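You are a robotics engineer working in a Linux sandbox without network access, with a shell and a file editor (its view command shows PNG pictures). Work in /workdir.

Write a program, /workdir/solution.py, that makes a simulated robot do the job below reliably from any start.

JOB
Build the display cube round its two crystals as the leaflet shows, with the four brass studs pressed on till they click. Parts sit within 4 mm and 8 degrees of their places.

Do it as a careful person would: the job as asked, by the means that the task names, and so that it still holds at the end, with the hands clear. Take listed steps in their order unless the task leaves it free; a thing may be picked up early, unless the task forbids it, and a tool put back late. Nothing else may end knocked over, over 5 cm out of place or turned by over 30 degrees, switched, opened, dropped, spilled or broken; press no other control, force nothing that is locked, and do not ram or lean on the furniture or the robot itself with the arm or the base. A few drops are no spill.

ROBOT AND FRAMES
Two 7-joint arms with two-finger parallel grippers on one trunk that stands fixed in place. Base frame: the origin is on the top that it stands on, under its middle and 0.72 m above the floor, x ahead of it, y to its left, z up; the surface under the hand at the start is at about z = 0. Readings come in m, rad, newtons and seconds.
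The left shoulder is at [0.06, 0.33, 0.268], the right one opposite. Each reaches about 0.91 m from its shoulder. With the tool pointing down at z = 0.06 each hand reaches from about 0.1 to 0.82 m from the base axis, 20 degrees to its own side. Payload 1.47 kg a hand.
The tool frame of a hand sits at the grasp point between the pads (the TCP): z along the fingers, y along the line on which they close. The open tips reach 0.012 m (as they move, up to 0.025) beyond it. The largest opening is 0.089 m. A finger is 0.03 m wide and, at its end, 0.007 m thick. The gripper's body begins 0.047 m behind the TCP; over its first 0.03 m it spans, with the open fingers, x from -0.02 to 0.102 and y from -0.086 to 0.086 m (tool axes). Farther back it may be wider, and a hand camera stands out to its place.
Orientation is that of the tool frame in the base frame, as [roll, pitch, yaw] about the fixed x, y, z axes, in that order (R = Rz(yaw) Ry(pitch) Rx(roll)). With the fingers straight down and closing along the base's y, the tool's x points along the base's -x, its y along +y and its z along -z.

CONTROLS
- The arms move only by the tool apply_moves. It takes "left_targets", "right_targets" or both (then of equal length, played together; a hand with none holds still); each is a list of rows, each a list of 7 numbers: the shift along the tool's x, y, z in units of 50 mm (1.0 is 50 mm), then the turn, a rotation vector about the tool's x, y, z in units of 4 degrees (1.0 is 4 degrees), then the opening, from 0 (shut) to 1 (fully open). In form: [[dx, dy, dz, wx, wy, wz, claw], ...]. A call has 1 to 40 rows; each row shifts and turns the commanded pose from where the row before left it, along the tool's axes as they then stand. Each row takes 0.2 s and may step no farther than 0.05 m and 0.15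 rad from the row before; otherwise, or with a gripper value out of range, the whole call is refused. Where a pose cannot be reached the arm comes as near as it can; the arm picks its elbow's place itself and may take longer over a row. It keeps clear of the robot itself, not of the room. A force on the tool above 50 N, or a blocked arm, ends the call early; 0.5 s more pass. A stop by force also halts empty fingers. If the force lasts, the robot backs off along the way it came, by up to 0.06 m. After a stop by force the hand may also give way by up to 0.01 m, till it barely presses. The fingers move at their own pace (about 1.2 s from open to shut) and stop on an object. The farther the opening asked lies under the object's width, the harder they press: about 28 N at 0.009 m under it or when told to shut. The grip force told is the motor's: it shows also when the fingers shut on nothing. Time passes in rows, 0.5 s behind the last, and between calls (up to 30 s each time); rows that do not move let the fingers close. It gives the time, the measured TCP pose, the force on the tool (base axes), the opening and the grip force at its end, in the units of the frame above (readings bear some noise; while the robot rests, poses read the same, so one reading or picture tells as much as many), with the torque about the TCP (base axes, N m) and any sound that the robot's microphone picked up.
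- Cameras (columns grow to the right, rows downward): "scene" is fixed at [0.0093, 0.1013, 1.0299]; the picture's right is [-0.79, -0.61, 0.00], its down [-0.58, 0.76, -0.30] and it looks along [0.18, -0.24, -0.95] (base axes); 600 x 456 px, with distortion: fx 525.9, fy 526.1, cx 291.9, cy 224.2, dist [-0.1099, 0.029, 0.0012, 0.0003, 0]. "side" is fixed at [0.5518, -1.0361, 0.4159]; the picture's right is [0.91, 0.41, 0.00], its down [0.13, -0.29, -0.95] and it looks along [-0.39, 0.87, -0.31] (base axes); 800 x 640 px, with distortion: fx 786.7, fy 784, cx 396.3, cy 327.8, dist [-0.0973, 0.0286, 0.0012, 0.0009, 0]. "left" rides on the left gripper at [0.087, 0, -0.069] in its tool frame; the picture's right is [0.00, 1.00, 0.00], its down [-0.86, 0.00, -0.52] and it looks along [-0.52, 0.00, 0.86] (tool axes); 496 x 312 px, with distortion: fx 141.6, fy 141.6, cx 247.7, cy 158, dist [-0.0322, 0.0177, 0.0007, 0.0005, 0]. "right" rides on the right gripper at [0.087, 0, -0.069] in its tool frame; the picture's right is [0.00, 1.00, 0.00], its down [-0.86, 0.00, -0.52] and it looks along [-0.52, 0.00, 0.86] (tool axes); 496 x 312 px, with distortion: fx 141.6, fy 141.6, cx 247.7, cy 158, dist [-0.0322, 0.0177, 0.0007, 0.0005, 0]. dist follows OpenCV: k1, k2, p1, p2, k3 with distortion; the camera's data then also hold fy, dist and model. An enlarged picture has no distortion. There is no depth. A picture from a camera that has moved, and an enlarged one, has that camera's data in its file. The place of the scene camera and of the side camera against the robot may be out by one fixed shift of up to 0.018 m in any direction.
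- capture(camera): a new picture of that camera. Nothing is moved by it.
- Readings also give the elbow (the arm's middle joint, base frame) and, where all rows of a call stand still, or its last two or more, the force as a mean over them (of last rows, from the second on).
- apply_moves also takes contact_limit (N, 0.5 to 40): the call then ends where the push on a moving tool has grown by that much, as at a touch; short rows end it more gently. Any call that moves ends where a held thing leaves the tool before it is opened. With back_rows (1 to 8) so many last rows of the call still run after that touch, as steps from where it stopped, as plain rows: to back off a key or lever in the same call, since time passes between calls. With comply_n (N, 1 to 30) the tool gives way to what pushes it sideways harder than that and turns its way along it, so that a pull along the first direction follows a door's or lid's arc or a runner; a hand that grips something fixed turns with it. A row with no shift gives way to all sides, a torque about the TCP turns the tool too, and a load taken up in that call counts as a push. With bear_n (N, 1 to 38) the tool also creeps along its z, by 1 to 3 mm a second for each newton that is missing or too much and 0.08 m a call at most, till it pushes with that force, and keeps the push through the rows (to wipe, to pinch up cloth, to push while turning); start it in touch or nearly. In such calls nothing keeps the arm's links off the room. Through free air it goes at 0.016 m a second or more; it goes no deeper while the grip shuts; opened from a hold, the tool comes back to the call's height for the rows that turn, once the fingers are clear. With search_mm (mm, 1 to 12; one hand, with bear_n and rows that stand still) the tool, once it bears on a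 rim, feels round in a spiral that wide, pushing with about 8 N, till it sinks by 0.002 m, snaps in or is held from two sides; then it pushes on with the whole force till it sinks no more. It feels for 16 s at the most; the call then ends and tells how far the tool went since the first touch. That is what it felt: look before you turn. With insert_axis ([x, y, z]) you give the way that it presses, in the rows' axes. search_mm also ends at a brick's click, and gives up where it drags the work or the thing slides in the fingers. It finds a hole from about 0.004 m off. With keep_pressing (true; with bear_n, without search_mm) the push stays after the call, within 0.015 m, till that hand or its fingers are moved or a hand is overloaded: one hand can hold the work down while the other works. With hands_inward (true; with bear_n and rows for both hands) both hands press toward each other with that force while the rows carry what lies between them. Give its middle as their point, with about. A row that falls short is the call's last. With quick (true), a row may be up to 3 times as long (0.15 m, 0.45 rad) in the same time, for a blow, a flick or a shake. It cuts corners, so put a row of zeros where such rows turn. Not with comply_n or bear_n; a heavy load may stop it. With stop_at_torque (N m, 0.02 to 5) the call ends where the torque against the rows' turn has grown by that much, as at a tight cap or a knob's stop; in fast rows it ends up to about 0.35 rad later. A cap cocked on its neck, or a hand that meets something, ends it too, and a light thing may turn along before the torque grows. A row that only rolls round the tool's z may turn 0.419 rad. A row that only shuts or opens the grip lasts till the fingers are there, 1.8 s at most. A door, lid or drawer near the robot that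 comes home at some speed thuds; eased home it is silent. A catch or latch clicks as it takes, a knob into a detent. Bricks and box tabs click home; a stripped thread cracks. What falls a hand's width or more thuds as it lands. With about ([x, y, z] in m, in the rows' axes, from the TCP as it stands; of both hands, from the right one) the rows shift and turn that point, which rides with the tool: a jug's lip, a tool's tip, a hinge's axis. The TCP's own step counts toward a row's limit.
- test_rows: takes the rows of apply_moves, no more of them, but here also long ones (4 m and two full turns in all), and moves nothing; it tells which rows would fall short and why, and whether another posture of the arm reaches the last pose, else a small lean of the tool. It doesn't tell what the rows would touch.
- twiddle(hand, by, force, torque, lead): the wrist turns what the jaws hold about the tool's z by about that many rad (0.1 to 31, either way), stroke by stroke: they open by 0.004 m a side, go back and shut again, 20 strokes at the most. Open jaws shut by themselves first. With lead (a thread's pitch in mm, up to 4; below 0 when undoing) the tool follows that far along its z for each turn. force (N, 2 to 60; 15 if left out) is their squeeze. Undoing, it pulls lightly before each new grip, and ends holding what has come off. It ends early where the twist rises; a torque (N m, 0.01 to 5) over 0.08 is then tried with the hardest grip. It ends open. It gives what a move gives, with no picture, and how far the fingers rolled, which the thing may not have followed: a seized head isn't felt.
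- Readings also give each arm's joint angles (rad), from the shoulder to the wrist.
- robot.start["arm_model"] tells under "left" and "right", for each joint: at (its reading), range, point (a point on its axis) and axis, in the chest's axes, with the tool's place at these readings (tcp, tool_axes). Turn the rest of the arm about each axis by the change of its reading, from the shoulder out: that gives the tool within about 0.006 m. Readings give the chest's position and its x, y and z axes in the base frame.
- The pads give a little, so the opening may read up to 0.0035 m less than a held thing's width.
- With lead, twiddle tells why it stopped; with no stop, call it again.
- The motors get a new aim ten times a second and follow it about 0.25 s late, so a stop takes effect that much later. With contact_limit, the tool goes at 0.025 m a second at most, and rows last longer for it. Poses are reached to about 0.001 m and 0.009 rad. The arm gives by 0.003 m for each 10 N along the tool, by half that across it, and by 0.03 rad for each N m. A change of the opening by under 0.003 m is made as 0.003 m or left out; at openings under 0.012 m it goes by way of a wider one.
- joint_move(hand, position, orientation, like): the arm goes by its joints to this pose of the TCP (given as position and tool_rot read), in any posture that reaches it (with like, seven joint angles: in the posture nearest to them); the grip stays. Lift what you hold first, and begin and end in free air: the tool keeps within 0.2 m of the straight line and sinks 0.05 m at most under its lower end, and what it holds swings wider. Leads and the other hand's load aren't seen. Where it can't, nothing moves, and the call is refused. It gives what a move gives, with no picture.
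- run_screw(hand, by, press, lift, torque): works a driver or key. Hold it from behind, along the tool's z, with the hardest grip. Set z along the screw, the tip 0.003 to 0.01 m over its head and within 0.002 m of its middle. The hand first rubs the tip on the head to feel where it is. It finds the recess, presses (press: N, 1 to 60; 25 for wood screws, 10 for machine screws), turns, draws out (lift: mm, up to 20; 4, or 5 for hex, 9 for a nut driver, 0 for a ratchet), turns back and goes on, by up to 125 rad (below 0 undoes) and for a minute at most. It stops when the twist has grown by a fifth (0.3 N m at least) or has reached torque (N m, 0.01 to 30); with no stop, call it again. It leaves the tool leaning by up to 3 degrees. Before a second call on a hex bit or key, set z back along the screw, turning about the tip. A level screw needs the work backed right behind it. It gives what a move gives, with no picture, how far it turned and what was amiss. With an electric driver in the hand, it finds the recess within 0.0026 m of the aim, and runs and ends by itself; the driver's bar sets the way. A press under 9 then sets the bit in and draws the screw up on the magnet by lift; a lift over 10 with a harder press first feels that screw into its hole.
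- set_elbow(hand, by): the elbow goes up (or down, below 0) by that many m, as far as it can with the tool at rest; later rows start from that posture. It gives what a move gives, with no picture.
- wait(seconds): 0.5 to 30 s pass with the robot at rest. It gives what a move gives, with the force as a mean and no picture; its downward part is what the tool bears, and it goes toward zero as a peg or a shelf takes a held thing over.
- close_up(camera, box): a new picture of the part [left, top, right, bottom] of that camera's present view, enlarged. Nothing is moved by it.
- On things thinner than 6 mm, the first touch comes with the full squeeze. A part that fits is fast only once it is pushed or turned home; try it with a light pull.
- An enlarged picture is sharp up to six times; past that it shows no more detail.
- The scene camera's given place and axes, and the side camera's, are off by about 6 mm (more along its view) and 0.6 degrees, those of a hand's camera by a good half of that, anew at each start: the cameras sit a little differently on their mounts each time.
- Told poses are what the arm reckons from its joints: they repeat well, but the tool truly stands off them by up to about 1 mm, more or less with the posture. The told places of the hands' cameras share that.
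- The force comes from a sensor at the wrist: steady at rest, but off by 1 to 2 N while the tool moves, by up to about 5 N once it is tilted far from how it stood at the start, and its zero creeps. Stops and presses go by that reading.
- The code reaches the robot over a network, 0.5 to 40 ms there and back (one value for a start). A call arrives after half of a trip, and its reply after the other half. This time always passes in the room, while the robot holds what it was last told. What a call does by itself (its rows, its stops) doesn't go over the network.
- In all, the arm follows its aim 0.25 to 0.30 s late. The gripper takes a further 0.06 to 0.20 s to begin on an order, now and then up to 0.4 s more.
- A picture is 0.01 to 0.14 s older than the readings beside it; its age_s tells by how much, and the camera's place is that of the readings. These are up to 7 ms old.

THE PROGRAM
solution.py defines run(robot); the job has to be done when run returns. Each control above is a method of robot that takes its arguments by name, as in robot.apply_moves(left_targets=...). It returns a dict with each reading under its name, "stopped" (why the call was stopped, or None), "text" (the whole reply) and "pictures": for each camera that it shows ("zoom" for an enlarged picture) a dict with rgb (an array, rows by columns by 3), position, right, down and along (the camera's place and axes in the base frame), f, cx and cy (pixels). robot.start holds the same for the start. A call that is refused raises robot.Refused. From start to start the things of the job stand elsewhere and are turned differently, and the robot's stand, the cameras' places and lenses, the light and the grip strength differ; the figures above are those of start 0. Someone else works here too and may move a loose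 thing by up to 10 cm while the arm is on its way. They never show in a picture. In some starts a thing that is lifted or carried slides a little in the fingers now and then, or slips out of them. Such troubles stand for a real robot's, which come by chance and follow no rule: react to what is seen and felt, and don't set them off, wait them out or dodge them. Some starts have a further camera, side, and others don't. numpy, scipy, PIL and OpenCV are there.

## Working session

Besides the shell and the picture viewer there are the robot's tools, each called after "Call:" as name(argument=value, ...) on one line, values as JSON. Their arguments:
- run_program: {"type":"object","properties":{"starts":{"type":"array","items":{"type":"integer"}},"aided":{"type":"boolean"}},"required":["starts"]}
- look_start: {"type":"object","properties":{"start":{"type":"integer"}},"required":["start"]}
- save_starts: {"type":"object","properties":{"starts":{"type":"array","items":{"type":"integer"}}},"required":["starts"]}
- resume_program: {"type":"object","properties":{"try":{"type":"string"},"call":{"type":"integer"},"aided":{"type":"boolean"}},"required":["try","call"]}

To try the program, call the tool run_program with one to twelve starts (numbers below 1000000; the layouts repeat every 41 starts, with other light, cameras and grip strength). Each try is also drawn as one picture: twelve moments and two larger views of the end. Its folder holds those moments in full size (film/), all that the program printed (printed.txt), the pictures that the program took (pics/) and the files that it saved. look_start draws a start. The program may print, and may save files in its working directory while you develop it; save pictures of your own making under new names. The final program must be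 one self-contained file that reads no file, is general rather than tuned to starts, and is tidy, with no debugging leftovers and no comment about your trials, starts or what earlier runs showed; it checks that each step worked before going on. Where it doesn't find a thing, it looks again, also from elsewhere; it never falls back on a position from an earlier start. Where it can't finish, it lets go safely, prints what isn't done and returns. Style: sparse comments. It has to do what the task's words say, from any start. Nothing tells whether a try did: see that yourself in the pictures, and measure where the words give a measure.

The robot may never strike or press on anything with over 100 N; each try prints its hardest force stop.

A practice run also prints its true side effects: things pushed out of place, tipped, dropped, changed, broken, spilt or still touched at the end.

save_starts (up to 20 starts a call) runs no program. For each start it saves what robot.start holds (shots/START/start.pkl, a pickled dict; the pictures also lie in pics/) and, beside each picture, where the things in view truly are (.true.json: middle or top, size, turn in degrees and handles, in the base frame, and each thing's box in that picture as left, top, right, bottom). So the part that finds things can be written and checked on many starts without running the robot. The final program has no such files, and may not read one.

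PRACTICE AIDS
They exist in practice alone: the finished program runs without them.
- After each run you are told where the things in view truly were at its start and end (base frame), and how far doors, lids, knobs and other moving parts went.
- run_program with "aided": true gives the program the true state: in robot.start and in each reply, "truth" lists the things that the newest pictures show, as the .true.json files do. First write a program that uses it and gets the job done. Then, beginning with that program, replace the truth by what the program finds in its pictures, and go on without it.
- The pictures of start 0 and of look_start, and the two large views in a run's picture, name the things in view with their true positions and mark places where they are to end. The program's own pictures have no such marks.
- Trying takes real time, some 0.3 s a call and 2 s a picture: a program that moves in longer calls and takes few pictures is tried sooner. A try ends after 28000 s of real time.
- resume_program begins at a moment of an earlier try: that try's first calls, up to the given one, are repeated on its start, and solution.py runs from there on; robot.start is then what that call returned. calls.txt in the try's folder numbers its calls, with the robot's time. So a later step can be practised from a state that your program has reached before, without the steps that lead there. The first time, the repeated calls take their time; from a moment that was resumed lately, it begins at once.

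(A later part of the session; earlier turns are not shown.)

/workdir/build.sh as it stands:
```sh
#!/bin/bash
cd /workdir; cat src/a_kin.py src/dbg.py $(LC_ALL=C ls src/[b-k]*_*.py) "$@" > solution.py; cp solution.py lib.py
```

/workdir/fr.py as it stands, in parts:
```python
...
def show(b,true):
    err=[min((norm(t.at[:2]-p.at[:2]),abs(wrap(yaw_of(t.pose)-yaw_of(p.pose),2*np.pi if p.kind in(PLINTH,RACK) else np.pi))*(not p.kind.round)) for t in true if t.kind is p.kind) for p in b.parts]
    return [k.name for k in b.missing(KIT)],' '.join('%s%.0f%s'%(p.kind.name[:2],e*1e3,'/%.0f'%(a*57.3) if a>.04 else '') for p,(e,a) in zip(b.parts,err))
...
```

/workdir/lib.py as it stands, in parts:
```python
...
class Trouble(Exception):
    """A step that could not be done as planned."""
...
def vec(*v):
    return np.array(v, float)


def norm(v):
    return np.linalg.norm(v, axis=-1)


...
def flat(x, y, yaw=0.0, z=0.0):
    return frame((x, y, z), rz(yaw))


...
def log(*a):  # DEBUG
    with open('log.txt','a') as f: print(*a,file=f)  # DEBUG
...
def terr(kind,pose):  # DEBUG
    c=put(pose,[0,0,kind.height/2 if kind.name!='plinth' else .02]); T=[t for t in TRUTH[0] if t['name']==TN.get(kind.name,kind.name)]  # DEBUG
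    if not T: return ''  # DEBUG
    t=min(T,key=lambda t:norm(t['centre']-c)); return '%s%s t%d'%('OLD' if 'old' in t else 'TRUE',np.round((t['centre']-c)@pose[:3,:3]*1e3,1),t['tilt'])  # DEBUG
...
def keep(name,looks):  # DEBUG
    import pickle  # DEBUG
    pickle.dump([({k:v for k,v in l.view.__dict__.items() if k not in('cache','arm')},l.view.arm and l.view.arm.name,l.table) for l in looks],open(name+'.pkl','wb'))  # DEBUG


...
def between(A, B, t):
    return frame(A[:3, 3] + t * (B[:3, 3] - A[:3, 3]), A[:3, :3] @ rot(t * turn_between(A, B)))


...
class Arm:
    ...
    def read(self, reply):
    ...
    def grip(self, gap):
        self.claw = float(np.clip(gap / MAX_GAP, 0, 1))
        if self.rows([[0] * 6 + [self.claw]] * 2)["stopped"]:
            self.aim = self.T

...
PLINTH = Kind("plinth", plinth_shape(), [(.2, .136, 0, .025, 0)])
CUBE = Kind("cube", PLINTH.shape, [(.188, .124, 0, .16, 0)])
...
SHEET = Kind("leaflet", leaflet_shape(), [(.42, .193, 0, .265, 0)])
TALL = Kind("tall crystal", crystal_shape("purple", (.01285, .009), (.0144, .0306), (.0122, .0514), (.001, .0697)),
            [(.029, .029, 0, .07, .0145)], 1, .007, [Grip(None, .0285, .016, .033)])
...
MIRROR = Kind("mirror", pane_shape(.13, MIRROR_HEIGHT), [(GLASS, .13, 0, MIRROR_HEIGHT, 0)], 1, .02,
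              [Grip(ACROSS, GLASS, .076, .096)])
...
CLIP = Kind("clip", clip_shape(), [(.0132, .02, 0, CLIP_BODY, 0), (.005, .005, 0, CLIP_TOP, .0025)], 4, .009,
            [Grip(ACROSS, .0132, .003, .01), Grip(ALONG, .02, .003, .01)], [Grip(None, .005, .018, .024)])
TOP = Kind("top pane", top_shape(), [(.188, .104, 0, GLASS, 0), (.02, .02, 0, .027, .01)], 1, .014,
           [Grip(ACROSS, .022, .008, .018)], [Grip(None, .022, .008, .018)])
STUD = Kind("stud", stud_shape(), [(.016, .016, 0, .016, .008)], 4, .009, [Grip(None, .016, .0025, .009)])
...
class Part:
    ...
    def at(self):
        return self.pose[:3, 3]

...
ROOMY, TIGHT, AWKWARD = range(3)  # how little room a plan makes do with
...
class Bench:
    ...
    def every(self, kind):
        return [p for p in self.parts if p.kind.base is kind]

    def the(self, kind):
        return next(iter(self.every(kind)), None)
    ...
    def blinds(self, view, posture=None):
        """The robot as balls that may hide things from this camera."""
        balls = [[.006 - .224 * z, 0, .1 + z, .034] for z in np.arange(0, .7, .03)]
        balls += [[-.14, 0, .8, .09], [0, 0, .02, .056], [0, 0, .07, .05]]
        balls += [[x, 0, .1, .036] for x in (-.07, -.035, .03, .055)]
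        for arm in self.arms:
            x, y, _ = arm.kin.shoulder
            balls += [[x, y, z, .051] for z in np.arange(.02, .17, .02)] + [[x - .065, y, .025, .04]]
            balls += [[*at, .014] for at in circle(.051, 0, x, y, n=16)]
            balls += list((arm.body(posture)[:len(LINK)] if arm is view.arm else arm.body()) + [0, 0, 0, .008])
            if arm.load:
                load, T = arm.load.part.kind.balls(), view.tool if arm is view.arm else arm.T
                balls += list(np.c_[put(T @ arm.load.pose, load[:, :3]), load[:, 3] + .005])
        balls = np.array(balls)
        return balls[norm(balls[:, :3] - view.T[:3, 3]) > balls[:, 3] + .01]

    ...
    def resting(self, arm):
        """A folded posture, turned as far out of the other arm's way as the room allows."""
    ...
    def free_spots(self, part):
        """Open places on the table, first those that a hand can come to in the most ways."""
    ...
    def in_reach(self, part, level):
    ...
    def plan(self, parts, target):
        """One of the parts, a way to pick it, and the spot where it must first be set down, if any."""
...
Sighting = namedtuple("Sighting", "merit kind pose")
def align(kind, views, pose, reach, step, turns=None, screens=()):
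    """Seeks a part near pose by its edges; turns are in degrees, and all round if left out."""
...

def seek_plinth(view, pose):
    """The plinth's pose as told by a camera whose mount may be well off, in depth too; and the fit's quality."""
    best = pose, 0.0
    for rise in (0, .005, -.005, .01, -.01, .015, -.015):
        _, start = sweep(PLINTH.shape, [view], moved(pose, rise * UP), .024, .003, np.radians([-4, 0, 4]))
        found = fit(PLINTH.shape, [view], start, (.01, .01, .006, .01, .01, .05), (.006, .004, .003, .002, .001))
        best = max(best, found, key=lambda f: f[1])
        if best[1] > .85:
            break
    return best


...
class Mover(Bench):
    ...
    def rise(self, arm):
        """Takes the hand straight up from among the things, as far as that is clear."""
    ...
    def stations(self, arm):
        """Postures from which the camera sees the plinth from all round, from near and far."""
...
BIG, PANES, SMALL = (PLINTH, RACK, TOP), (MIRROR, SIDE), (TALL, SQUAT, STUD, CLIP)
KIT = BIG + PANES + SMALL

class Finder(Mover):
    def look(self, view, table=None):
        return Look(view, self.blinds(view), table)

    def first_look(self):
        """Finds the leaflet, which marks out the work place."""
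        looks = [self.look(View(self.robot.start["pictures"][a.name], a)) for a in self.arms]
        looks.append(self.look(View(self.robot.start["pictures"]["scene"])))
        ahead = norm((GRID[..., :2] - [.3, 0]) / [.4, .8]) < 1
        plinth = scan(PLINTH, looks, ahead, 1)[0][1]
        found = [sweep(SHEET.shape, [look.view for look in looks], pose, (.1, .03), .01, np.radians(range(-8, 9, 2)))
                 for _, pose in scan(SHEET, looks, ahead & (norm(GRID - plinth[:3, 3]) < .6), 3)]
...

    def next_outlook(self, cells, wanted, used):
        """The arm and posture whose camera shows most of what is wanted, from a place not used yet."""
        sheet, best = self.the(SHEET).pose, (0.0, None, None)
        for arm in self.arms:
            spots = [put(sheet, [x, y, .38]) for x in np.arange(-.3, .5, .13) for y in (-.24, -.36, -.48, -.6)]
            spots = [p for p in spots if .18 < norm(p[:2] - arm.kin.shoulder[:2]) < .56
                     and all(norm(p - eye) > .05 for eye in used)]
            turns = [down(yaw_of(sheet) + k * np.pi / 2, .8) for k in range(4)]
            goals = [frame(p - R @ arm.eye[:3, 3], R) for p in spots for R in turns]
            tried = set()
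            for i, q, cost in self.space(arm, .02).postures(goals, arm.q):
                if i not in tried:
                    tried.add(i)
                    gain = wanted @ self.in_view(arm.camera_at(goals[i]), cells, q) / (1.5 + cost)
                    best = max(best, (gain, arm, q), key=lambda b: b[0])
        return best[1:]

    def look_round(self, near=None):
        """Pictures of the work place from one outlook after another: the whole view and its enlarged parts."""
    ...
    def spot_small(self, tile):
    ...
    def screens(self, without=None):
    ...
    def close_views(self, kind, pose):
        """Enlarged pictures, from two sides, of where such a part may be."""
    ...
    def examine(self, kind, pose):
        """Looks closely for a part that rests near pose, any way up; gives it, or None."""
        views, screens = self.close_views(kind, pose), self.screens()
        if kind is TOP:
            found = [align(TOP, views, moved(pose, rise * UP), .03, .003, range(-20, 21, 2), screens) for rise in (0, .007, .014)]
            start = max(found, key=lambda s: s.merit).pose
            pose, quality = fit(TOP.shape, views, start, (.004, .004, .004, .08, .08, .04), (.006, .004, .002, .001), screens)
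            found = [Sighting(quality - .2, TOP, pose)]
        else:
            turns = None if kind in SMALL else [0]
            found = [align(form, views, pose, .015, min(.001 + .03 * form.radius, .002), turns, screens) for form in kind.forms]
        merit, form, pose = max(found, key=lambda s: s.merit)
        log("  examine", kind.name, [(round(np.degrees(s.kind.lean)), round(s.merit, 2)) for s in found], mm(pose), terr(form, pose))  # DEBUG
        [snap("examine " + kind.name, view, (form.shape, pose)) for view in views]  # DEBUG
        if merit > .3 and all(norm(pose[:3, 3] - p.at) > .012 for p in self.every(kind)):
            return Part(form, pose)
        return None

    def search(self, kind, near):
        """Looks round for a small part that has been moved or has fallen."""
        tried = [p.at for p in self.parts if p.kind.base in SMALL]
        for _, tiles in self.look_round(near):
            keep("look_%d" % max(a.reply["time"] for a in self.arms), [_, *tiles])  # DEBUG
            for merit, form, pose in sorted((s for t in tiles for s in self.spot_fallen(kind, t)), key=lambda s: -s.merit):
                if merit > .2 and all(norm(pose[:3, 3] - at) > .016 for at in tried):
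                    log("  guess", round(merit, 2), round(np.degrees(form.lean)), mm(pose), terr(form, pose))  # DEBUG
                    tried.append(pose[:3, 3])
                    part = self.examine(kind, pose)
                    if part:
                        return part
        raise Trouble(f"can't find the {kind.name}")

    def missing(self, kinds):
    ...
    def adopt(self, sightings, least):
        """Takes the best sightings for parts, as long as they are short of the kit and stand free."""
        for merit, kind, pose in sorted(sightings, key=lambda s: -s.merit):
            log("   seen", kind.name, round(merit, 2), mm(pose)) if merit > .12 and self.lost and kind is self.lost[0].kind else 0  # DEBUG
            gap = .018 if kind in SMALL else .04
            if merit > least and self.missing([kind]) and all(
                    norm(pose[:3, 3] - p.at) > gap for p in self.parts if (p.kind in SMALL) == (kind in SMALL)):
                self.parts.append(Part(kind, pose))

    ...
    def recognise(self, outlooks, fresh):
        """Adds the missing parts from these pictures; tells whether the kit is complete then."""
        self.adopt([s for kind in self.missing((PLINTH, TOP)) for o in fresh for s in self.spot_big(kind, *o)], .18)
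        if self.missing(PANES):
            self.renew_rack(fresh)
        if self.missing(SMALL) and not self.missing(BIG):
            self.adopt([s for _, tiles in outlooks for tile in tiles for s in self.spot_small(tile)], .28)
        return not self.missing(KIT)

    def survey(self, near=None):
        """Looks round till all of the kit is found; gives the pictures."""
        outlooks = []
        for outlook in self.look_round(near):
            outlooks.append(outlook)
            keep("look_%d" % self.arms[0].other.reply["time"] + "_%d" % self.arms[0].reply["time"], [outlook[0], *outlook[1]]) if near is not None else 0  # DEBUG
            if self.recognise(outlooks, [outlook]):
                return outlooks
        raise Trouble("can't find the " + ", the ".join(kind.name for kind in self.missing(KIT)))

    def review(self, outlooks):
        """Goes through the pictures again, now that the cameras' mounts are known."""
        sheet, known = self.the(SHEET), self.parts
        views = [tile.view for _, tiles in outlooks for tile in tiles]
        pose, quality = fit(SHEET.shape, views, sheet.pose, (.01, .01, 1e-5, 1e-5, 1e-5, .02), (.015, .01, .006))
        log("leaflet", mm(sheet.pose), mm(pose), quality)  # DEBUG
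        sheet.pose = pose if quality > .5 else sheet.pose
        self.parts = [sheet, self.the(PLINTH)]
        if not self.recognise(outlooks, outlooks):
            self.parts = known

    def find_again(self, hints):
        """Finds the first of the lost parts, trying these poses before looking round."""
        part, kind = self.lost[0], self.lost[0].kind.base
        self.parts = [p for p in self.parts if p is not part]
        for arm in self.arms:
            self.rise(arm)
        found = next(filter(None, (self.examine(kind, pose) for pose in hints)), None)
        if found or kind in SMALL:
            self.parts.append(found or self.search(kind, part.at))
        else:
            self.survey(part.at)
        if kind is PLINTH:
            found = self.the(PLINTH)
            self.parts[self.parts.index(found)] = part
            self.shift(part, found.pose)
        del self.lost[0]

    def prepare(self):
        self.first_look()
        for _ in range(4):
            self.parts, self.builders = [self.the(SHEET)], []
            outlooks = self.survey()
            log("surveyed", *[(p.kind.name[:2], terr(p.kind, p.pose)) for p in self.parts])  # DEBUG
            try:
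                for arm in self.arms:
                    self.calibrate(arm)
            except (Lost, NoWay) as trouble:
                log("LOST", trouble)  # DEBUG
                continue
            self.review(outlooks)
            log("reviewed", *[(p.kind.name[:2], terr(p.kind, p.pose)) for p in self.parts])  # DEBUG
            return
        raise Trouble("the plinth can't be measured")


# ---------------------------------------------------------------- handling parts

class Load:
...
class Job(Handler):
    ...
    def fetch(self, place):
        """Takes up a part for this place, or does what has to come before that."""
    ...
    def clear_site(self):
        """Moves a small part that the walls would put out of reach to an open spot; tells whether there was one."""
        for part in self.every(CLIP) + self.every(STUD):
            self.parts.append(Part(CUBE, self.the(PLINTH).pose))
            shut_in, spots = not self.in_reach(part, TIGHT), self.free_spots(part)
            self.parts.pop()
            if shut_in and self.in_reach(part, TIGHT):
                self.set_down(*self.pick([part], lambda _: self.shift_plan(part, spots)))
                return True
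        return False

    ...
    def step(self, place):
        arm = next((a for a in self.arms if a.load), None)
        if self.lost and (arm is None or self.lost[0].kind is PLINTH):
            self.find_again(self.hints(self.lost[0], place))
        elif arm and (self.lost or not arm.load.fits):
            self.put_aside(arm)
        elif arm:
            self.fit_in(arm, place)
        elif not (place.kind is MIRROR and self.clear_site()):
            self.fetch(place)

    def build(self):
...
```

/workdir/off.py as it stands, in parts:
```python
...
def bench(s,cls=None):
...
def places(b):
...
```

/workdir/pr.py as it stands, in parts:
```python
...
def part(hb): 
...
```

```bash
cd /workdir && cat > ed.py <<'EOF'
def sub(f,a,b,c=1):
    f='/workdir/src/'+{'A':'c_arm','B':'b_plan','K':'a_kin','V':'d_view','P':'e_parts','W':'f_world','S':'g_see','M':'h_move','F':'hh_find','J':'i_job','D':'dbg'}[f]+'.py'
    s=open(f).read(); assert s.count(a)>=1,(f,a); assert c==0 or s.count(a)==c,(f,a,s.count(a)); open(f,'w').write(s.replace(a,b))
EOF
python3 - <<'EOF'
from ed import *
sub('S','''def seek_plinth(''','''def align_in_each(kind, views, pose, turns, screens):
    """As align, for close views that may be a little at odds with each other."""
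    pose = align(kind, views, pose, .015, min(.001 + .03 * kind.radius, .002), turns, screens).pose
    each = [align(kind, [view], pose, .003, .001, [0], screens) for view in views]
    return Sighting(np.mean([s.merit for s in each]), kind, between(each[0].pose, each[-1].pose, .5))


def seek_plinth(''')
sub('F','''        views, screens = self.close_views(kind, pose), self.screens()
        if kind is TOP:''','''        views, screens = self.close_views(kind, pose), self.screens()
        if not views:
            return None
        if kind is TOP:''')
sub('F','''            turns = None if kind in SMALL else [0]
            found = [align(form, views, pose, .015, min(.001 + .03 * form.radius, .002), turns, screens) for form in kind.forms]
''','''            found = [align_in_each(form, views, pose, None if kind in SMALL else [0], screens) for form in kind.forms]
''')
sub('F','''(round(np.degrees(s.kind.lean)), round(s.merit, 2))''','''(round(np.degrees(s.kind.lean)), round(float(s.merit), 2))''')
sub('F','''        """Looks closely for a part that rests near pose, any way up; gives it, or None."""''','''        """Looks closely for a part that rests near pose, any way up; tells whether it is there."""''')
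sub('F','''        if not views:
            return None
''','''        if not views:
            return False
''')
sub('F','''        if merit > .3 and all(norm(pose[:3, 3] - p.at) > .012 for p in self.every(kind)):
            return Part(form, pose)
        return None

    def search(self, kind, near):
        """Looks round for a small part that has been moved or has fallen."""
        tried = [p.at for p in self.parts if p.kind.base in SMALL]
        for _, tiles in self.look_round(near):
''','''        there = merit > .3 and all(norm(pose[:3, 3] - p.at) > .012 for p in self.every(kind))
        self.parts += [Part(form, pose)] * int(there)
        return there

    def search(self, kind, outlooks):
        """Examines each spot where the pictures may show such a small part, till none is missing."""
        tried = [p.at for p in self.parts if p.kind.base in SMALL]
        for _, tiles in outlooks:
''')
sub('F','''                    part = self.examine(kind, pose)
                    if part:
                        return part
        raise Trouble(f"can't find the {kind.name}")
''','''                    if self.examine(kind, pose) and not self.missing([kind]):
                        return
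''')
sub('F','''            gap = .018 if kind in SMALL else .04
            if merit > least and self.missing([kind]) and all(
                    norm(pose[:3, 3] - p.at) > gap for p in self.parts if (p.kind in SMALL) == (kind in SMALL)):
''','''            rivals = [p for p in self.parts if (p.kind.base in SMALL) == (kind in SMALL)]
            gaps = [.04 if kind not in SMALL else .028 if p.kind is kind else .018 for p in rivals]
            free = all(norm(pose[:3, 3] - p.at) > gap for p, gap in zip(rivals, gaps))
            if merit > least and free and self.missing([kind]):
''')
sub('F','''        """Adds the missing parts from these pictures; tells whether the kit is complete then."""''','''        """Adds the missing parts that these pictures show."""''')
sub('F','''for s in self.spot_small(tile)], .28)
        return not self.missing(KIT)

    def survey(self, near=None):
        """Looks round till all of the kit is found; gives the pictures."""
        outlooks = []
        for outlook in self.look_round(near):
            outlooks.append(outlook)
            keep("look_%d" % self.arms[0].other.reply["time"] + "_%d" % self.arms[0].reply["time"], [outlook[0], *outlook[1]]) if near is not None else 0  # DEBUG
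            if self.recognise(outlooks, [outlook]):
                return outlooks
        raise Trouble("can't find the " + ", the ".join(kind.name for kind in self.missing(KIT)))
''','''for s in self.spot_small(tile)], .28)

    def survey(self, kinds, tour, outlooks):
        """Goes on with the tour, keeping its pictures, till all parts of these kinds are found; tells whether they are."""
        while self.missing(kinds) and (outlook := next(tour, None)):
            outlooks.append(outlook)
            keep("look_%d" % self.arms[0].other.reply["time"] + "_%d" % self.arms[0].reply["time"], [outlook[0], *outlook[1]]) if self.lost or len(outlooks) > 4 else 0  # DEBUG
            self.recognise(outlooks, [outlook])
        return not self.missing(kinds)
''')
sub('F','''        if not self.recognise(outlooks, outlooks):
            self.parts = known
''','''        self.recognise(outlooks, outlooks)
        if self.missing(BIG + PANES):
            self.parts = [p for p in known if p.kind not in SMALL]
            self.recognise(outlooks, [])
''')
sub('F','''        found = next(filter(None, (self.examine(kind, pose) for pose in hints)), None)
        if found or kind in SMALL:
            self.parts.append(found or self.search(kind, part.at))
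        else:
            self.survey(part.at)
''','''        if not any(self.examine(kind, pose) for pose in hints):
            self.look_for(kind, part.at)
''')
sub('F','''    def find_again(self, hints):''','''    def look_for(self, kind, near=None):
        for near in (near, near, None):
            if kind in SMALL:
                self.search(kind, self.look_round(near))
            else:
                self.survey([kind], self.look_round(near), [])
            if not self.missing([kind]):
                return
        raise Trouble(f"can't find the {kind.name}")

    def find_again(self, hints):''')
sub('F','''            outlooks = self.survey()
            log("surveyed", *[(p.kind.name[:2], terr(p.kind, p.pose)) for p in self.parts])  # DEBUG
            try:
''','''            tour, outlooks = self.look_round(), []
            if not self.survey(BIG + PANES, tour, outlooks):
                continue
            log("surveyed", *[p.kind.name[:2] + terr(p.kind, p.pose)[:-3] for p in self.parts])  # DEBUG
            try:
''')
sub('F','''            self.review(outlooks)
            log("reviewed", *[(p.kind.name[:2], terr(p.kind, p.pose)) for p in self.parts])  # DEBUG
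            return
        raise Trouble("the plinth can't be measured")
''','''            self.review(outlooks)
            self.survey(SMALL, tour, outlooks)
            for kind in self.missing(SMALL):
                self.search(kind, outlooks)
            log("reviewed", *[p.kind.name[:2] + terr(p.kind, p.pose)[:-3] for p in self.parts])  # DEBUG
            return
        raise Trouble("the plinth, the rack and the panes can't all be made out")
''')
sub('F','''    def next_outlook(self, cells, wanted, used):
        """The arm and posture whose camera shows most of what is wanted, from a place not used yet."""
        sheet, best = self.the(SHEET).pose, (0.0, None, None)
''','''    def next_outlook(self, cells, wanted, used):
        """The arm and posture whose camera shows most of what is wanted, from a place not used yet."""
        sheet, best = self.the(SHEET).pose @ flat(*vec(.045, .04) * [0, 1, -1][self.tours % 3]), (0.0, None, None)
''')
sub('F','''        for arm in self.arms:
            self.rise(arm)
        for _ in range(9):''','''        for arm in self.arms:
            self.rise(arm)
        self.tours += 1
        for _ in range(9):''')
sub('F','''class Finder(Mover):
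''','''class Finder(Mover):
    tours = -1

''')
sub('J','''        for part in self.every(CLIP) + self.every(STUD):
            self.parts.append(Part(CUBE, self.the(PLINTH).pose))
            shut_in, spots = not self.in_reach(part, TIGHT), self.free_spots(part)
            self.parts.pop()
            if shut_in and self.in_reach(part, TIGHT):
''','''        for part in self.every(CLIP) + self.every(STUD):
            self.parts.append(Part(CUBE, self.the(PLINTH).pose))
            spots = [] if part.kind.lean or self.in_reach(part, TIGHT) else self.free_spots(part)
            self.parts.pop()
            if spots and self.in_reach(part, AWKWARD):
''')
sub('J','''        elif not (place.kind is MIRROR and self.clear_site()):
            self.fetch(place)
''','''        elif all(part.placed for part in self.every(place.kind)):
            self.look_for(place.kind)
        elif not (place.kind in (TALL, MIRROR) and self.clear_site()):
            self.fetch(place)
''')
EOF
./build.sh; cat > off2.py <<'EOF'
from off import *
if __name__=='__main__':
  for s in map(int,sys.argv[1:]):
    b=bench(s,Job); t0=time.time(); out=[]
    for a in b.arms: a.q=b.resting(a)
    ns=[len(b.stations(a)) for a in b.arms]; b.builders=[a for a,n in zip(b.arms,ns) if n>=4]; out.append(str(ns))
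    st=b.every(STUD)+b.every(CLIP); out.append('mingap %.0f'%(1e3*min(norm(p.at-q.at) for p in st for q in st if p is not q and p.kind is q.kind)))
    def pick(parts,plan):
        p,w,spot=plan(parts); out.append(f"<{p.kind.name[0]}{w.arm.name[0].upper()}{w.tilt}>"); p.pose=spot; return ()
    b.pick=pick; b.set_down=lambda:0
    try:
        while b.clear_site(): pass
    except Trouble as t: out.append('CLEARFAIL')
    for k,T in places(b):
        ps=sorted([p for p in b.every(k) if not p.placed],key=lambda p:norm(p.at-T[:3,3])); p=ps[0]
        try: p,w,spot=b.plan(ps,T); tag=('' if spot is None else '*')+('W' if w.opening>.08 else '')+('!' if w.opening-w.grip.width<.01 else '')+('p' if w.grip in k.spare_grips else '')
        except Trouble: w=None
        out.append(f"{k.name[0]}{tag}{w.arm.name[0].upper()}{w.tilt or ''}" if w else f"{k.name[:2]}:FAIL{p.at[:2].round(3)}")
        p.pose,p.placed=T,True
    print(s,' '.join(out),'%.0fs'%(time.time()-t0),flush=True)
EOF
nproc; time (seq 0 39 | OMP_NUM_THREADS=1 OPENBLAS_NUM_THREADS=1 timeout 570 xargs -P $(nproc) -n 1 python3 off2.py | sort -n)
```

```text
2
0 [8, 8] mingap 42 <sL-0.5> t*R-0.65 sL mL sR sR-0.25 cR-0.2 c*L-0.35 c*L0.35 c*pL-0.5 tR sL-0.2 sR-0.2 sL s*R0.8 24s
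1 [8, 8] mingap 111 <sL0.65> tL s*R-0.35 mL-0.25 sL0.5 sL0.5 cL-0.2 cR cL c*L-0.35 tL sL-0.2 sL sL s*L-0.35 13s
2 [8, 8] mingap 70 tL sL mL sR sR cL cL-0.2 cL cR-0.2 tR sL-0.2 sL0.2 s*L0.35 s*L-0.35 8s
3 [8, 8] mingap 115 tR sL-0.2 mL sL0.5 sL-0.25 cR0.2 cL cL cR tL sL-0.2 sL s*R-0.5 s*!R-0.5 10s
4 [7, 4] mingap 116 tR0.2 s*L mL sL0.5 sL-0.25 c!L0.8 cL-0.2 cR cR-0.2 tL-0.2 sL-0.2 sL-0.2 sL-0.2 s*R-0.35 33s
5 [8, 8] mingap 48 tR0.2 sR mL sL0.5 sL-0.25 cL-0.2 c*pL-0.2 c*L-0.2 c*L-0.35 tL sR sL sL-0.2 s*L-0.5 13s
6 [8, 8] mingap 60 tL-0.2 sL mL sR sR cR-0.2 cR c*R c*R-0.5 tR sL-0.2 sL0.2 s*L-0.5 s*L-0.35 12s
7 [8, 8] mingap 67 tR sL mL sL-0.25 s!L-0.65 cR cL cL cL tL sL s*L-0.35 s*R-0.35 s*L-0.5 10s
8 [8, 8] mingap 59 tL sR mL sL sL-0.25 cL-0.2 cL-0.2 cL-0.2 c*L-0.2 tR sL0.2 sR-0.2 s*L-0.35 s*R-0.65 9s
9 [8, 8] mingap 44 tL sL mL sR-0.25 sR cL-0.2 cL-0.2 cL c*L-0.5 tL sL-0.2 sL sL s*R-0.65 7s
10 [8, 8] mingap 111 tL sL mL sR sR cL cR c*pL c*R0.8 tL sL sR s*L-0.35 s*!L-0.65 13s
11 [8, 8] mingap 101 tR sL-0.2 mL sL-0.25 sL cR cR cR c*R-0.35 tL sR0.2 sR sL-0.2 s*R0.65 10s
12 [8, 8] mingap 77 <cL0.2> <sR-0.2> t*R-0.65 sL mL sR-0.25 sL0.5 cL cR cL0.2 c*L-0.5 tL sR-0.2 sR sR sR-0.2 15s
13 [8, 8] mingap 68 tR sR mL sL sL cR0.2 cL cR cL tL sR sL-0.2 sL-0.2 sL-0.2 5s
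14 [8, 8] mingap 66 tR sL mL sR sL0.5 cL0.2 cL cL-0.2 c*L-0.35 tR sL-0.2 sL sL s*R-0.35 10s
15 [7, 3] mingap 43 tL-0.2 sL0.2 mL sL-0.25 sL-0.25 cL-0.2 c*pL-0.65 c*L0.8 c*L0.65 tL-0.2 sL-0.2 sL-0.2 s*R-0.2 s*R-0.5 17s
16 [8, 8] mingap 104 tR sR-0.2 mL sL-0.25 sL-0.25 cR cL cL cL tL sR-0.2 sR-0.2 sL s*L-0.35 7s
17 [8, 8] mingap 62 <sL0.95> tL sL mL sR sR-0.25 cL cL cL c*L-0.35 tR sR sL sL sL 15s
18 [8, 3] mingap 129 t*L-0.5 sL0.2 mL sL sL-0.25 cL cL c*R-0.2 c*R-0.2 tL sL sL-0.2 s*L-0.65 s*L0.65 12s
19 [8, 8] mingap 66 tL sL mL sR-0.25 s!R-0.35 cL-0.2 cL c*L-0.35 c*L tR sL sL0.2 sL sR 11s
20 [8, 8] mingap 47 tL sL mR sR sL0.5 cR c*L-0.35 c*L-0.35 c*R-0.65 tL sL sR s*L-0.5 s*R0.65 22s
21 [8, 7] mingap 124 tL sL mL sL sR cL-0.2 cL cR-0.2 c*R-0.65 tR-0.2 sL-0.2 sR s*L-0.65 s*!R0.95 16s
22 [8, 8] mingap 52 tL sL mL sR sR0.25 cL cL cL-0.2 c*L-0.5 tR sL-0.2 sL sL sL 8s
23 [8, 8] mingap 85 t*R-0.35 sL mL sL0.5 sL-0.25 cR cL c*pR-0.2 c*L-0.35 tL sL-0.2 sL sL-0.2 s*R-0.35 15s
24 [6, 6] mingap 84 tR sR0.2 m!L-0.65 sL0.5 sL0.5 cR cR cR-0.2 c*!R-0.2 tR-0.2 sL-0.2 sR sL-0.2 s*!R0.95 30s
25 [8, 8] mingap 47 tL s*R-0.35 mL sR sL0.5 cL c*L0.95 c*R-0.65 c*L0.8 tL sL-0.2 sL sL s*L-0.35 18s
26 [6, 7] mingap 51 tR sR mL sL-0.25 sL-0.25 cL-0.2 cL cR-0.2 c*R0.5 tR sL-0.2 sL s*L-0.35 s*R-0.5 14s
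27 [8, 7] mingap 114 tL sL mL sR sR-0.25 cL c*R-0.65 c*R-0.65 c*R-0.5 tR-0.2 sL-0.2 sL s*R-0.65 s*R-0.65 21s
28 [8, 8] mingap 94 tR sL mL s!L-0.65 sL-0.25 cR-0.2 cR cL c*L0.35 tR sR sR sL s*L-0.35 12s
29 [8, 8] mingap 85 tL sL mL sR-0.25 sL0.5 cR cL cL0.2 c*L-0.35 tR sL sL sL s*R-0.65 10s
30 [8, 8] mingap 110 t*R-0.35 sL mL sL-0.25 sL-0.25 cL-0.2 c*L-0.2 c*R-0.35 c*L-0.35 t*pR sL sL-0.2 sL sL 16s
31 [7, 8] mingap 61 tR s*L-0.35 mL sL0.5 sL-0.25 cR-0.2 cL c*L-0.35 c*L-0.5 tR sR sL sL-0.2 sL 13s
32 [7, 6] mingap 101 <cR-0.2> t*L-0.65 sR0.2 mL sL-0.25 sL-0.25 cL-0.2 cL cR cR tL sL-0.2 sL sR sR 13s
33 [8, 8] mingap 79 tL-0.2 sR mL sR-0.25 sL0.5 cL cL cR0.2 c*L-0.35 tL sL sL sL-0.2 s*L-0.5 11s
34 [8, 8] mingap 47 tL sL mL sR sR c*pR c*R-0.2 c*L0.65 c*L-0.35 tL sL sL sL-0.2 s*L-0.35 16s
35 [8, 8] mingap 72 <cR0.95> tL sL mL sR sR cL-0.2 cR c*R-0.2 c*R-0.65 tL sL sL sL-0.2 sL-0.2 24s
36 [6, 8] mingap 77 <sR-0.5> tR sR mL sL0.5 sL-0.25 cR-0.2 cL-0.2 cL-0.2 cR tR sR sL sR sL 9s
37 [8, 8] mingap 71 tL sL mL sR-0.25 sR cR cL0.2 c*L-0.35 c*L-0.35 tR sL-0.2 sL sL0.2 s*L-0.35 15s
38 [8, 8] mingap 48 tR sL mL sL-0.25 sL-0.25 cL-0.2 cL0.2 c*R-0.35 c*pL-0.2 tL sR sL-0.2 sL sL 9s
39 [8, 8] mingap 57 tR sR mL0.5 sL-0.25 sL-0.25 cR c!R-0.2 cL c*pR tR sL sR sL sL-0.2 21s
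real	5m7.101s
user	9m47.308s
sys	0m4.790s
```

Call:
run_program(starts=[1,17,24,7,19,28], aided=true)

```text
start 1: the program ran to its end; ended at 790 s after 571 calls; force stops 0; side effects: none; picture: runs/027_start1/film.png
truly, at the start (base frame, m): cube plinth middle [0.211, 0.047, 0.02], turned 6.0 degrees; tall crystal middle [0.354, -0.08, 0.035], turned -35.0 degrees; squat crystal middle [0.137, 0.206, 0.022], turned 0.0 degrees; mirror pane middle [0.385, 0.391, 0.066], turned -85.0 degrees; side pane middle [0.232, 0.418, 0.065], turned -85.0 degrees; side pane middle [0.238, 0.339, 0.065], turned -85.0 degrees; chrome clip middle [0.304, 0.239, 0.015], turned 113.0 degrees; chrome clip middle [0.438, 0.033, 0.015], turned -45.0 degrees; chrome clip middle [0.214, -0.216, 0.015], turned 163.0 degrees; chrome clip middle [0.114, -0.167, 0.015], turned -81.0 degrees; top pane middle [0.431, -0.267, 0.014], turned 108.0 degrees; brass stud middle [0.378, 0.185, 0.008], turned 163.0 degrees; brass stud middle [0.219, -0.062, 0.008], turned 34.0 degrees; brass stud middle [0.356, 0.043, 0.008], turned -12.0 degrees; brass stud middle [0.072, 0.018, 0.008], turned -73.0 degrees; pane holder middle [0.285, 0.383, 0.014], turned -85.0 degrees
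truly, at the end (base frame, m): cube plinth middle [0.211, 0.047, 0.02], turned 6.0 degrees; tall crystal middle [0.181, 0.035, 0.053], turned 151.0 degrees; squat crystal middle [0.243, 0.041, 0.04], turned 35.0 degrees; mirror pane middle [0.204, 0.103, 0.074], turned -174.0 degrees; side pane middle [0.288, 0.056, 0.073], turned -174.0 degrees; side pane middle [0.133, 0.038, 0.073], turned -174.0 degrees; chrome clip middle [0.13, 0.07, 0.133], turned -174.0 degrees; chrome clip middle [0.284, 0.088, 0.133], turned 6.0 degrees; chrome clip middle [0.137, 0.007, 0.133], turned 6.0 degrees; chrome clip middle [0.292, 0.024, 0.133], turned 6.0 degrees; top pane middle [0.212, 0.047, 0.148], turned -174.0 degrees; brass stud middle [0.292, 0.024, 0.147], turned 138.0 degrees; brass stud middle [0.13, 0.07, 0.147], turned 70.0 degrees; brass stud middle [0.284, 0.088, 0.147], turned -6.0 degrees; brass stud middle [0.137, 0.007, 0.147], turned -75.0 degrees; short branch middle [0.232, -0.668, 0.037], turned 90.0 degrees
the cube is built

start 17: the program ran to its end; ended at 845 s after 627 calls; force stops 0; side effects: none; picture: runs/027_start17/film.png
truly, at the start (base frame, m): cube plinth middle [0.312, 0.0, 0.02], turned -90.0 degrees; tall crystal middle [0.177, -0.018, 0.035], turned 166.0 degrees; squat crystal middle [0.429, -0.005, 0.022], turned -116.0 degrees; mirror pane middle [0.384, 0.237, 0.066], turned -87.0 degrees; side pane middle [0.233, 0.269, 0.065], turned -87.0 degrees; side pane middle [0.237, 0.189, 0.065], turned -87.0 degrees; chrome clip middle [0.306, -0.265, 0.015], turned -40.0 degrees; chrome clip middle [0.174, -0.105, 0.015], turned 33.0 degrees; chrome clip middle [0.32, -0.205, 0.015], turned 65.0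 degrees; chrome clip middle [0.203, -0.262, 0.015], turned 130.0 degrees; top pane middle [0.492, -0.292, 0.014], turned 75.0 degrees; brass stud middle [0.16, 0.069, 0.008], turned 135.0 degrees; brass stud middle [0.126, -0.094, 0.008], turned -72.0 degrees; brass stud middle [0.088, -0.26, 0.008], turned 86.0 degrees; brass stud middle [0.339, -0.155, 0.008], turned -74.0 degrees; display cube leaflet middle [0.588, 0.045, 0.133], turned -91.0 degrees
truly, at the end (base frame, m): cube plinth middle [0.312, 0.0, 0.02], turned -90.0 degrees; tall crystal middle [0.303, 0.031, 0.053], turned 136.0 degrees; squat crystal middle [0.303, -0.03, 0.04], turned -25.0 degrees; mirror pane middle [0.368, 0.0, 0.074], turned -90.0 degrees; side pane middle [0.312, -0.077, 0.073], turned 90.0 degrees; side pane middle [0.312, 0.078, 0.073], turned -90.0 degrees; chrome clip middle [0.344, -0.077, 0.133], turned -90.0 degrees; chrome clip middle [0.279, 0.078, 0.133], turned 90.0 degrees; chrome clip middle [0.343, 0.078, 0.133], turned 91.0 degrees; chrome clip middle [0.28, -0.077, 0.133], turned 91.0 degrees; top pane middle [0.312, 0.001, 0.148], turned 90.0 degrees; brass stud middle [0.279, 0.078, 0.147], turned 106.0 degrees; brass stud middle [0.28, -0.077, 0.147], turned -41.0 degrees; brass stud middle [0.344, -0.077, 0.147], turned 143.0 degrees; brass stud middle [0.343, 0.078, 0.147], turned -103.0 degrees; short branch middle [0.232, -0.768, 0.037], turned 90.0 degrees
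the cube is built

start 24: the program ran to its end; ended at 1353 s after 872 calls; force stops 0; side effects: none; picture: runs/027_start24/film.png
truly, at the start (base frame, m): cube plinth middle [0.22, 0.204, 0.02], turned 87.0 degrees; tall crystal middle [0.35, 0.244, 0.035], turned -25.0 degrees; squat crystal middle [0.377, 0.317, 0.022], turned -59.0 degrees; mirror pane middle [0.353, 0.494, 0.066], turned -87.0 degrees; side pane middle [0.201, 0.527, 0.065], turned -87.0 degrees; side pane middle [0.205, 0.447, 0.065], turned -87.0 degrees; chrome clip middle [0.239, 0.028, 0.015], turned 63.0 degrees; chrome clip middle [0.374, -0.207, 0.015], turned -36.0 degrees; chrome clip middle [0.292, -0.079, 0.015], turned -119.0 degrees; chrome clip middle [0.114, 0.119, 0.015], turned 110.0 degrees; top pane middle [0.378, 0.001, 0.014], turned -88.0 degrees; brass stud middle [0.447, 0.279, 0.008], turned -16.0 degrees; brass stud middle [0.146, 0.024, 0.008], turned 156.0 degrees; brass stud middle [0.208, -0.033, 0.008], turned 39.0 degrees; brass stud middle [0.524, -0.032, 0.008], turned -75.0 degrees; pane holder middle [0.253, 0.489, 0.014], turned -87.0 degrees
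truly, at the end (base frame, m): cube plinth middle [0.22, 0.204, 0.02], turned 87.0 degrees; tall crystal middle [0.227, 0.174, 0.053], turned 33.0 degrees; squat crystal middle [0.23, 0.235, 0.04], turned -32.0 degrees; mirror pane middle [0.164, 0.207, 0.074], turned 87.0 degrees; side pane middle [0.224, 0.282, 0.073], turned -93.0 degrees; side pane middle [0.215, 0.126, 0.073], turned -93.0 degrees; chrome clip middle [0.183, 0.128, 0.133], turned 87.0 degrees; chrome clip middle [0.256, 0.28, 0.133], turned -93.0 degrees; chrome clip middle [0.192, 0.284, 0.133], turned -93.0 degrees; chrome clip middle [0.247, 0.124, 0.133], turned 87.0 degrees; top pane middle [0.219, 0.204, 0.148], turned -93.0 degrees; brass stud middle [0.192, 0.284, 0.147], turned 105.0 degrees; brass stud middle [0.183, 0.128, 0.147], turned 154.0 degrees; brass stud middle [0.247, 0.124, 0.147], turned 38.0 degrees; brass stud middle [0.256, 0.28, 0.147], turned 11.0 degrees; short branch middle [0.232, -0.652, 0.037], turned -90.0 degrees
the cube is built

start 7: the program ran to its end; ended at 843 s after 610 calls; force stops 0; side effects: none; picture: runs/027_start7/film.png
truly, at the start (base frame, m): cube plinth middle [0.312, 0.1, 0.02], turned -90.0 degrees; tall crystal middle [0.147, 0.071, 0.035], turned -155.0 degrees; squat crystal middle [0.423, 0.169, 0.022], turned 66.0 degrees; mirror pane middle [0.376, 0.339, 0.066], turned -112.0 degrees; side pane middle [0.251, 0.431, 0.065], turned -112.0 degrees; side pane middle [0.222, 0.357, 0.065], turned -112.0 degrees; chrome clip middle [0.177, -0.148, 0.015], turned 85.0 degrees; chrome clip middle [0.441, 0.068, 0.015], turned -131.0 degrees; chrome clip middle [0.184, -0.081, 0.015], turned 68.0 degrees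; chrome clip middle [0.281, -0.245, 0.015], turned -179.0 degrees; top pane middle [0.414, -0.159, 0.014], turned -91.0 degrees; brass stud middle [0.311, -0.037, 0.008], turned -76.0 degrees; brass stud middle [0.11, -0.03, 0.008], turned 8.0 degrees; brass stud middle [0.16, -0.271, 0.008], turned 144.0 degrees; brass stud middle [0.254, -0.198, 0.008], turned 40.0 degrees; display cube leaflet middle [0.596, 0.1, 0.133], turned -90.0 degrees
truly, at the end (base frame, m): cube plinth middle [0.312, 0.1, 0.02], turned -90.0 degrees; tall crystal middle [0.304, 0.13, 0.053], turned 114.0 degrees; squat crystal middle [0.304, 0.07, 0.04], turned 159.0 degrees; mirror pane middle [0.368, 0.1, 0.074], turned -90.0 degrees; side pane middle [0.312, 0.178, 0.073], turned -90.0 degrees; side pane middle [0.312, 0.022, 0.073], turned 90.0 degrees; chrome clip middle [0.343, 0.022, 0.133], turned 90.0 degrees; chrome clip middle [0.279, 0.178, 0.133], turned -90.0 degrees; chrome clip middle [0.344, 0.178, 0.133], turned 90.0 degrees; chrome clip middle [0.279, 0.023, 0.133], turned -90.0 degrees; top pane middle [0.311, 0.099, 0.148], turned -90.0 degrees; brass stud middle [0.344, 0.178, 0.147], turned -44.0 degrees; brass stud middle [0.343, 0.022, 0.147], turned 38.0 degrees; brass stud middle [0.279, 0.023, 0.147], turned 174.0 degrees; brass stud middle [0.279, 0.178, 0.147], turned 71.0 degrees; short branch middle [0.232, -0.668, 0.037], turned 90.0 degrees
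the cube is built

start 19: the program ran to its end; ended at 782 s after 577 calls; force stops 0; side effects: none; picture: runs/027_start19/film.png
truly, at the start (base frame, m): cube plinth middle [0.192, -0.04, 0.02], turned 116.0 degrees; tall crystal middle [0.378, -0.011, 0.035], turned 139.0 degrees; squat crystal middle [0.387, -0.095, 0.022], turned -110.0 degrees; mirror pane middle [0.357, 0.26, 0.066], turned -95.0 degrees; side pane middle [0.212, 0.314, 0.065], turned -95.0 degrees; side pane middle [0.204, 0.234, 0.065], turned -95.0 degrees; chrome clip middle [0.123, -0.221, 0.015], turned -62.0 degrees; chrome clip middle [0.262, -0.287, 0.015], turned 66.0 degrees; chrome clip middle [0.188, -0.212, 0.015], turned -85.0 degrees; chrome clip middle [0.467, -0.192, 0.015], turned -158.0 degrees; top pane middle [0.382, -0.253, 0.014], turned -85.0 degrees; brass stud middle [0.362, -0.439, 0.008], turned -179.0 degrees; brass stud middle [0.347, 0.135, 0.008], turned -148.0 degrees; brass stud middle [0.3, -0.383, 0.008], turned 25.0 degrees; brass stud middle [0.261, -0.201, 0.008], turned 175.0 degrees; display cube leaflet middle [0.596, 0.0, 0.133], turned -90.0 degrees
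truly, at the end (base frame, m): cube plinth middle [0.192, -0.04, 0.02], turned 116.0 degrees; tall crystal middle [0.213, -0.065, 0.053], turned 135.0 degrees; squat crystal middle [0.186, -0.01, 0.04], turned -112.0 degrees; mirror pane middle [0.142, -0.065, 0.074], turned -64.0 degrees; side pane middle [0.158, 0.03, 0.073], turned -64.0 degrees; side pane middle [0.227, -0.111, 0.073], turned -64.0 degrees; chrome clip middle [0.186, 0.044, 0.133], turned 117.0 degrees; chrome clip middle [0.198, -0.125, 0.133], turned 117.0 degrees; chrome clip middle [0.129, 0.015, 0.133], turned -64.0 degrees; chrome clip middle [0.256, -0.097, 0.133], turned 116.0 degrees; top pane middle [0.193, -0.04, 0.148], turned -64.0 degrees; brass stud middle [0.186, 0.044, 0.147], turned -92.0 degrees; brass stud middle [0.256, -0.097, 0.147], turned 179.0 degrees; brass stud middle [0.129, 0.015, 0.147], turned -99.0 degrees; brass stud middle [0.198, -0.125, 0.147], turned 143.0 degrees; short branch middle [0.232, -0.768, 0.037], turned 90.0 degrees
the cube is built

start 28: the program ran to its end; ended at 955 s after 680 calls; force stops 0; side effects: none; picture: runs/027_start28/film.png
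truly, at the start (base frame, m): cube plinth middle [0.184, 0.062, 0.02], turned -67.0 degrees; tall crystal middle [0.452, 0.155, 0.035], turned 146.0 degrees; squat crystal middle [0.328, 0.143, 0.022], turned 63.0 degrees; mirror pane middle [0.414, 0.351, 0.066], turned -110.0 degrees; side pane middle [0.287, 0.44, 0.065], turned -110.0 degrees; side pane middle [0.259, 0.365, 0.065], turned -110.0 degrees; chrome clip middle [0.367, 0.07, 0.015], turned 11.0 degrees; chrome clip middle [0.186, -0.099, 0.015], turned 73.0 degrees; chrome clip middle [0.265, -0.206, 0.015], turned -103.0 degrees; chrome clip middle [0.171, -0.203, 0.015], turned 5.0 degrees; top pane middle [0.394, -0.235, 0.014], turned -78.0 degrees; brass stud middle [0.366, -0.042, 0.008], turned -32.0 degrees; brass stud middle [0.116, -0.182, 0.008], turned -87.0 degrees; brass stud middle [0.422, 0.102, 0.008], turned -44.0 degrees; brass stud middle [0.255, -0.145, 0.008], turned -139.0 degrees; display cube leaflet middle [0.596, 0.1, 0.133], turned -90.0 degrees
truly, at the end (base frame, m): cube plinth middle [0.184, 0.062, 0.02], turned -67.0 degrees; tall crystal middle [0.164, 0.086, 0.053], turned 137.0 degrees; squat crystal middle [0.188, 0.03, 0.04], turned 85.0 degrees; mirror pane middle [0.235, 0.084, 0.074], turned 113.0 degrees; side pane middle [0.214, -0.01, 0.073], turned 113.0 degrees; side pane middle [0.153, 0.134, 0.073], turned -67.0 degrees; chrome clip middle [0.124, 0.121, 0.133], turned -67.0 degrees; chrome clip middle [0.182, 0.146, 0.133], turned 113.0 degrees; chrome clip middle [0.243, 0.002, 0.133], turned -67.0 degrees; chrome clip middle [0.184, -0.022, 0.133], turned 113.0 degrees; top pane middle [0.182, 0.062, 0.148], turned -67.0 degrees; brass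 stud middle [0.124, 0.121, 0.147], turned -10.0 degrees; brass stud middle [0.184, -0.022, 0.147], turned -123.0 degrees; brass stud middle [0.182, 0.146, 0.147], turned -52.0 degrees; brass stud middle [0.243, 0.002, 0.147], turned -142.0 degrees; short branch middle [0.232, -0.668, 0.037], turned 90.0 degrees
the cube is built
```

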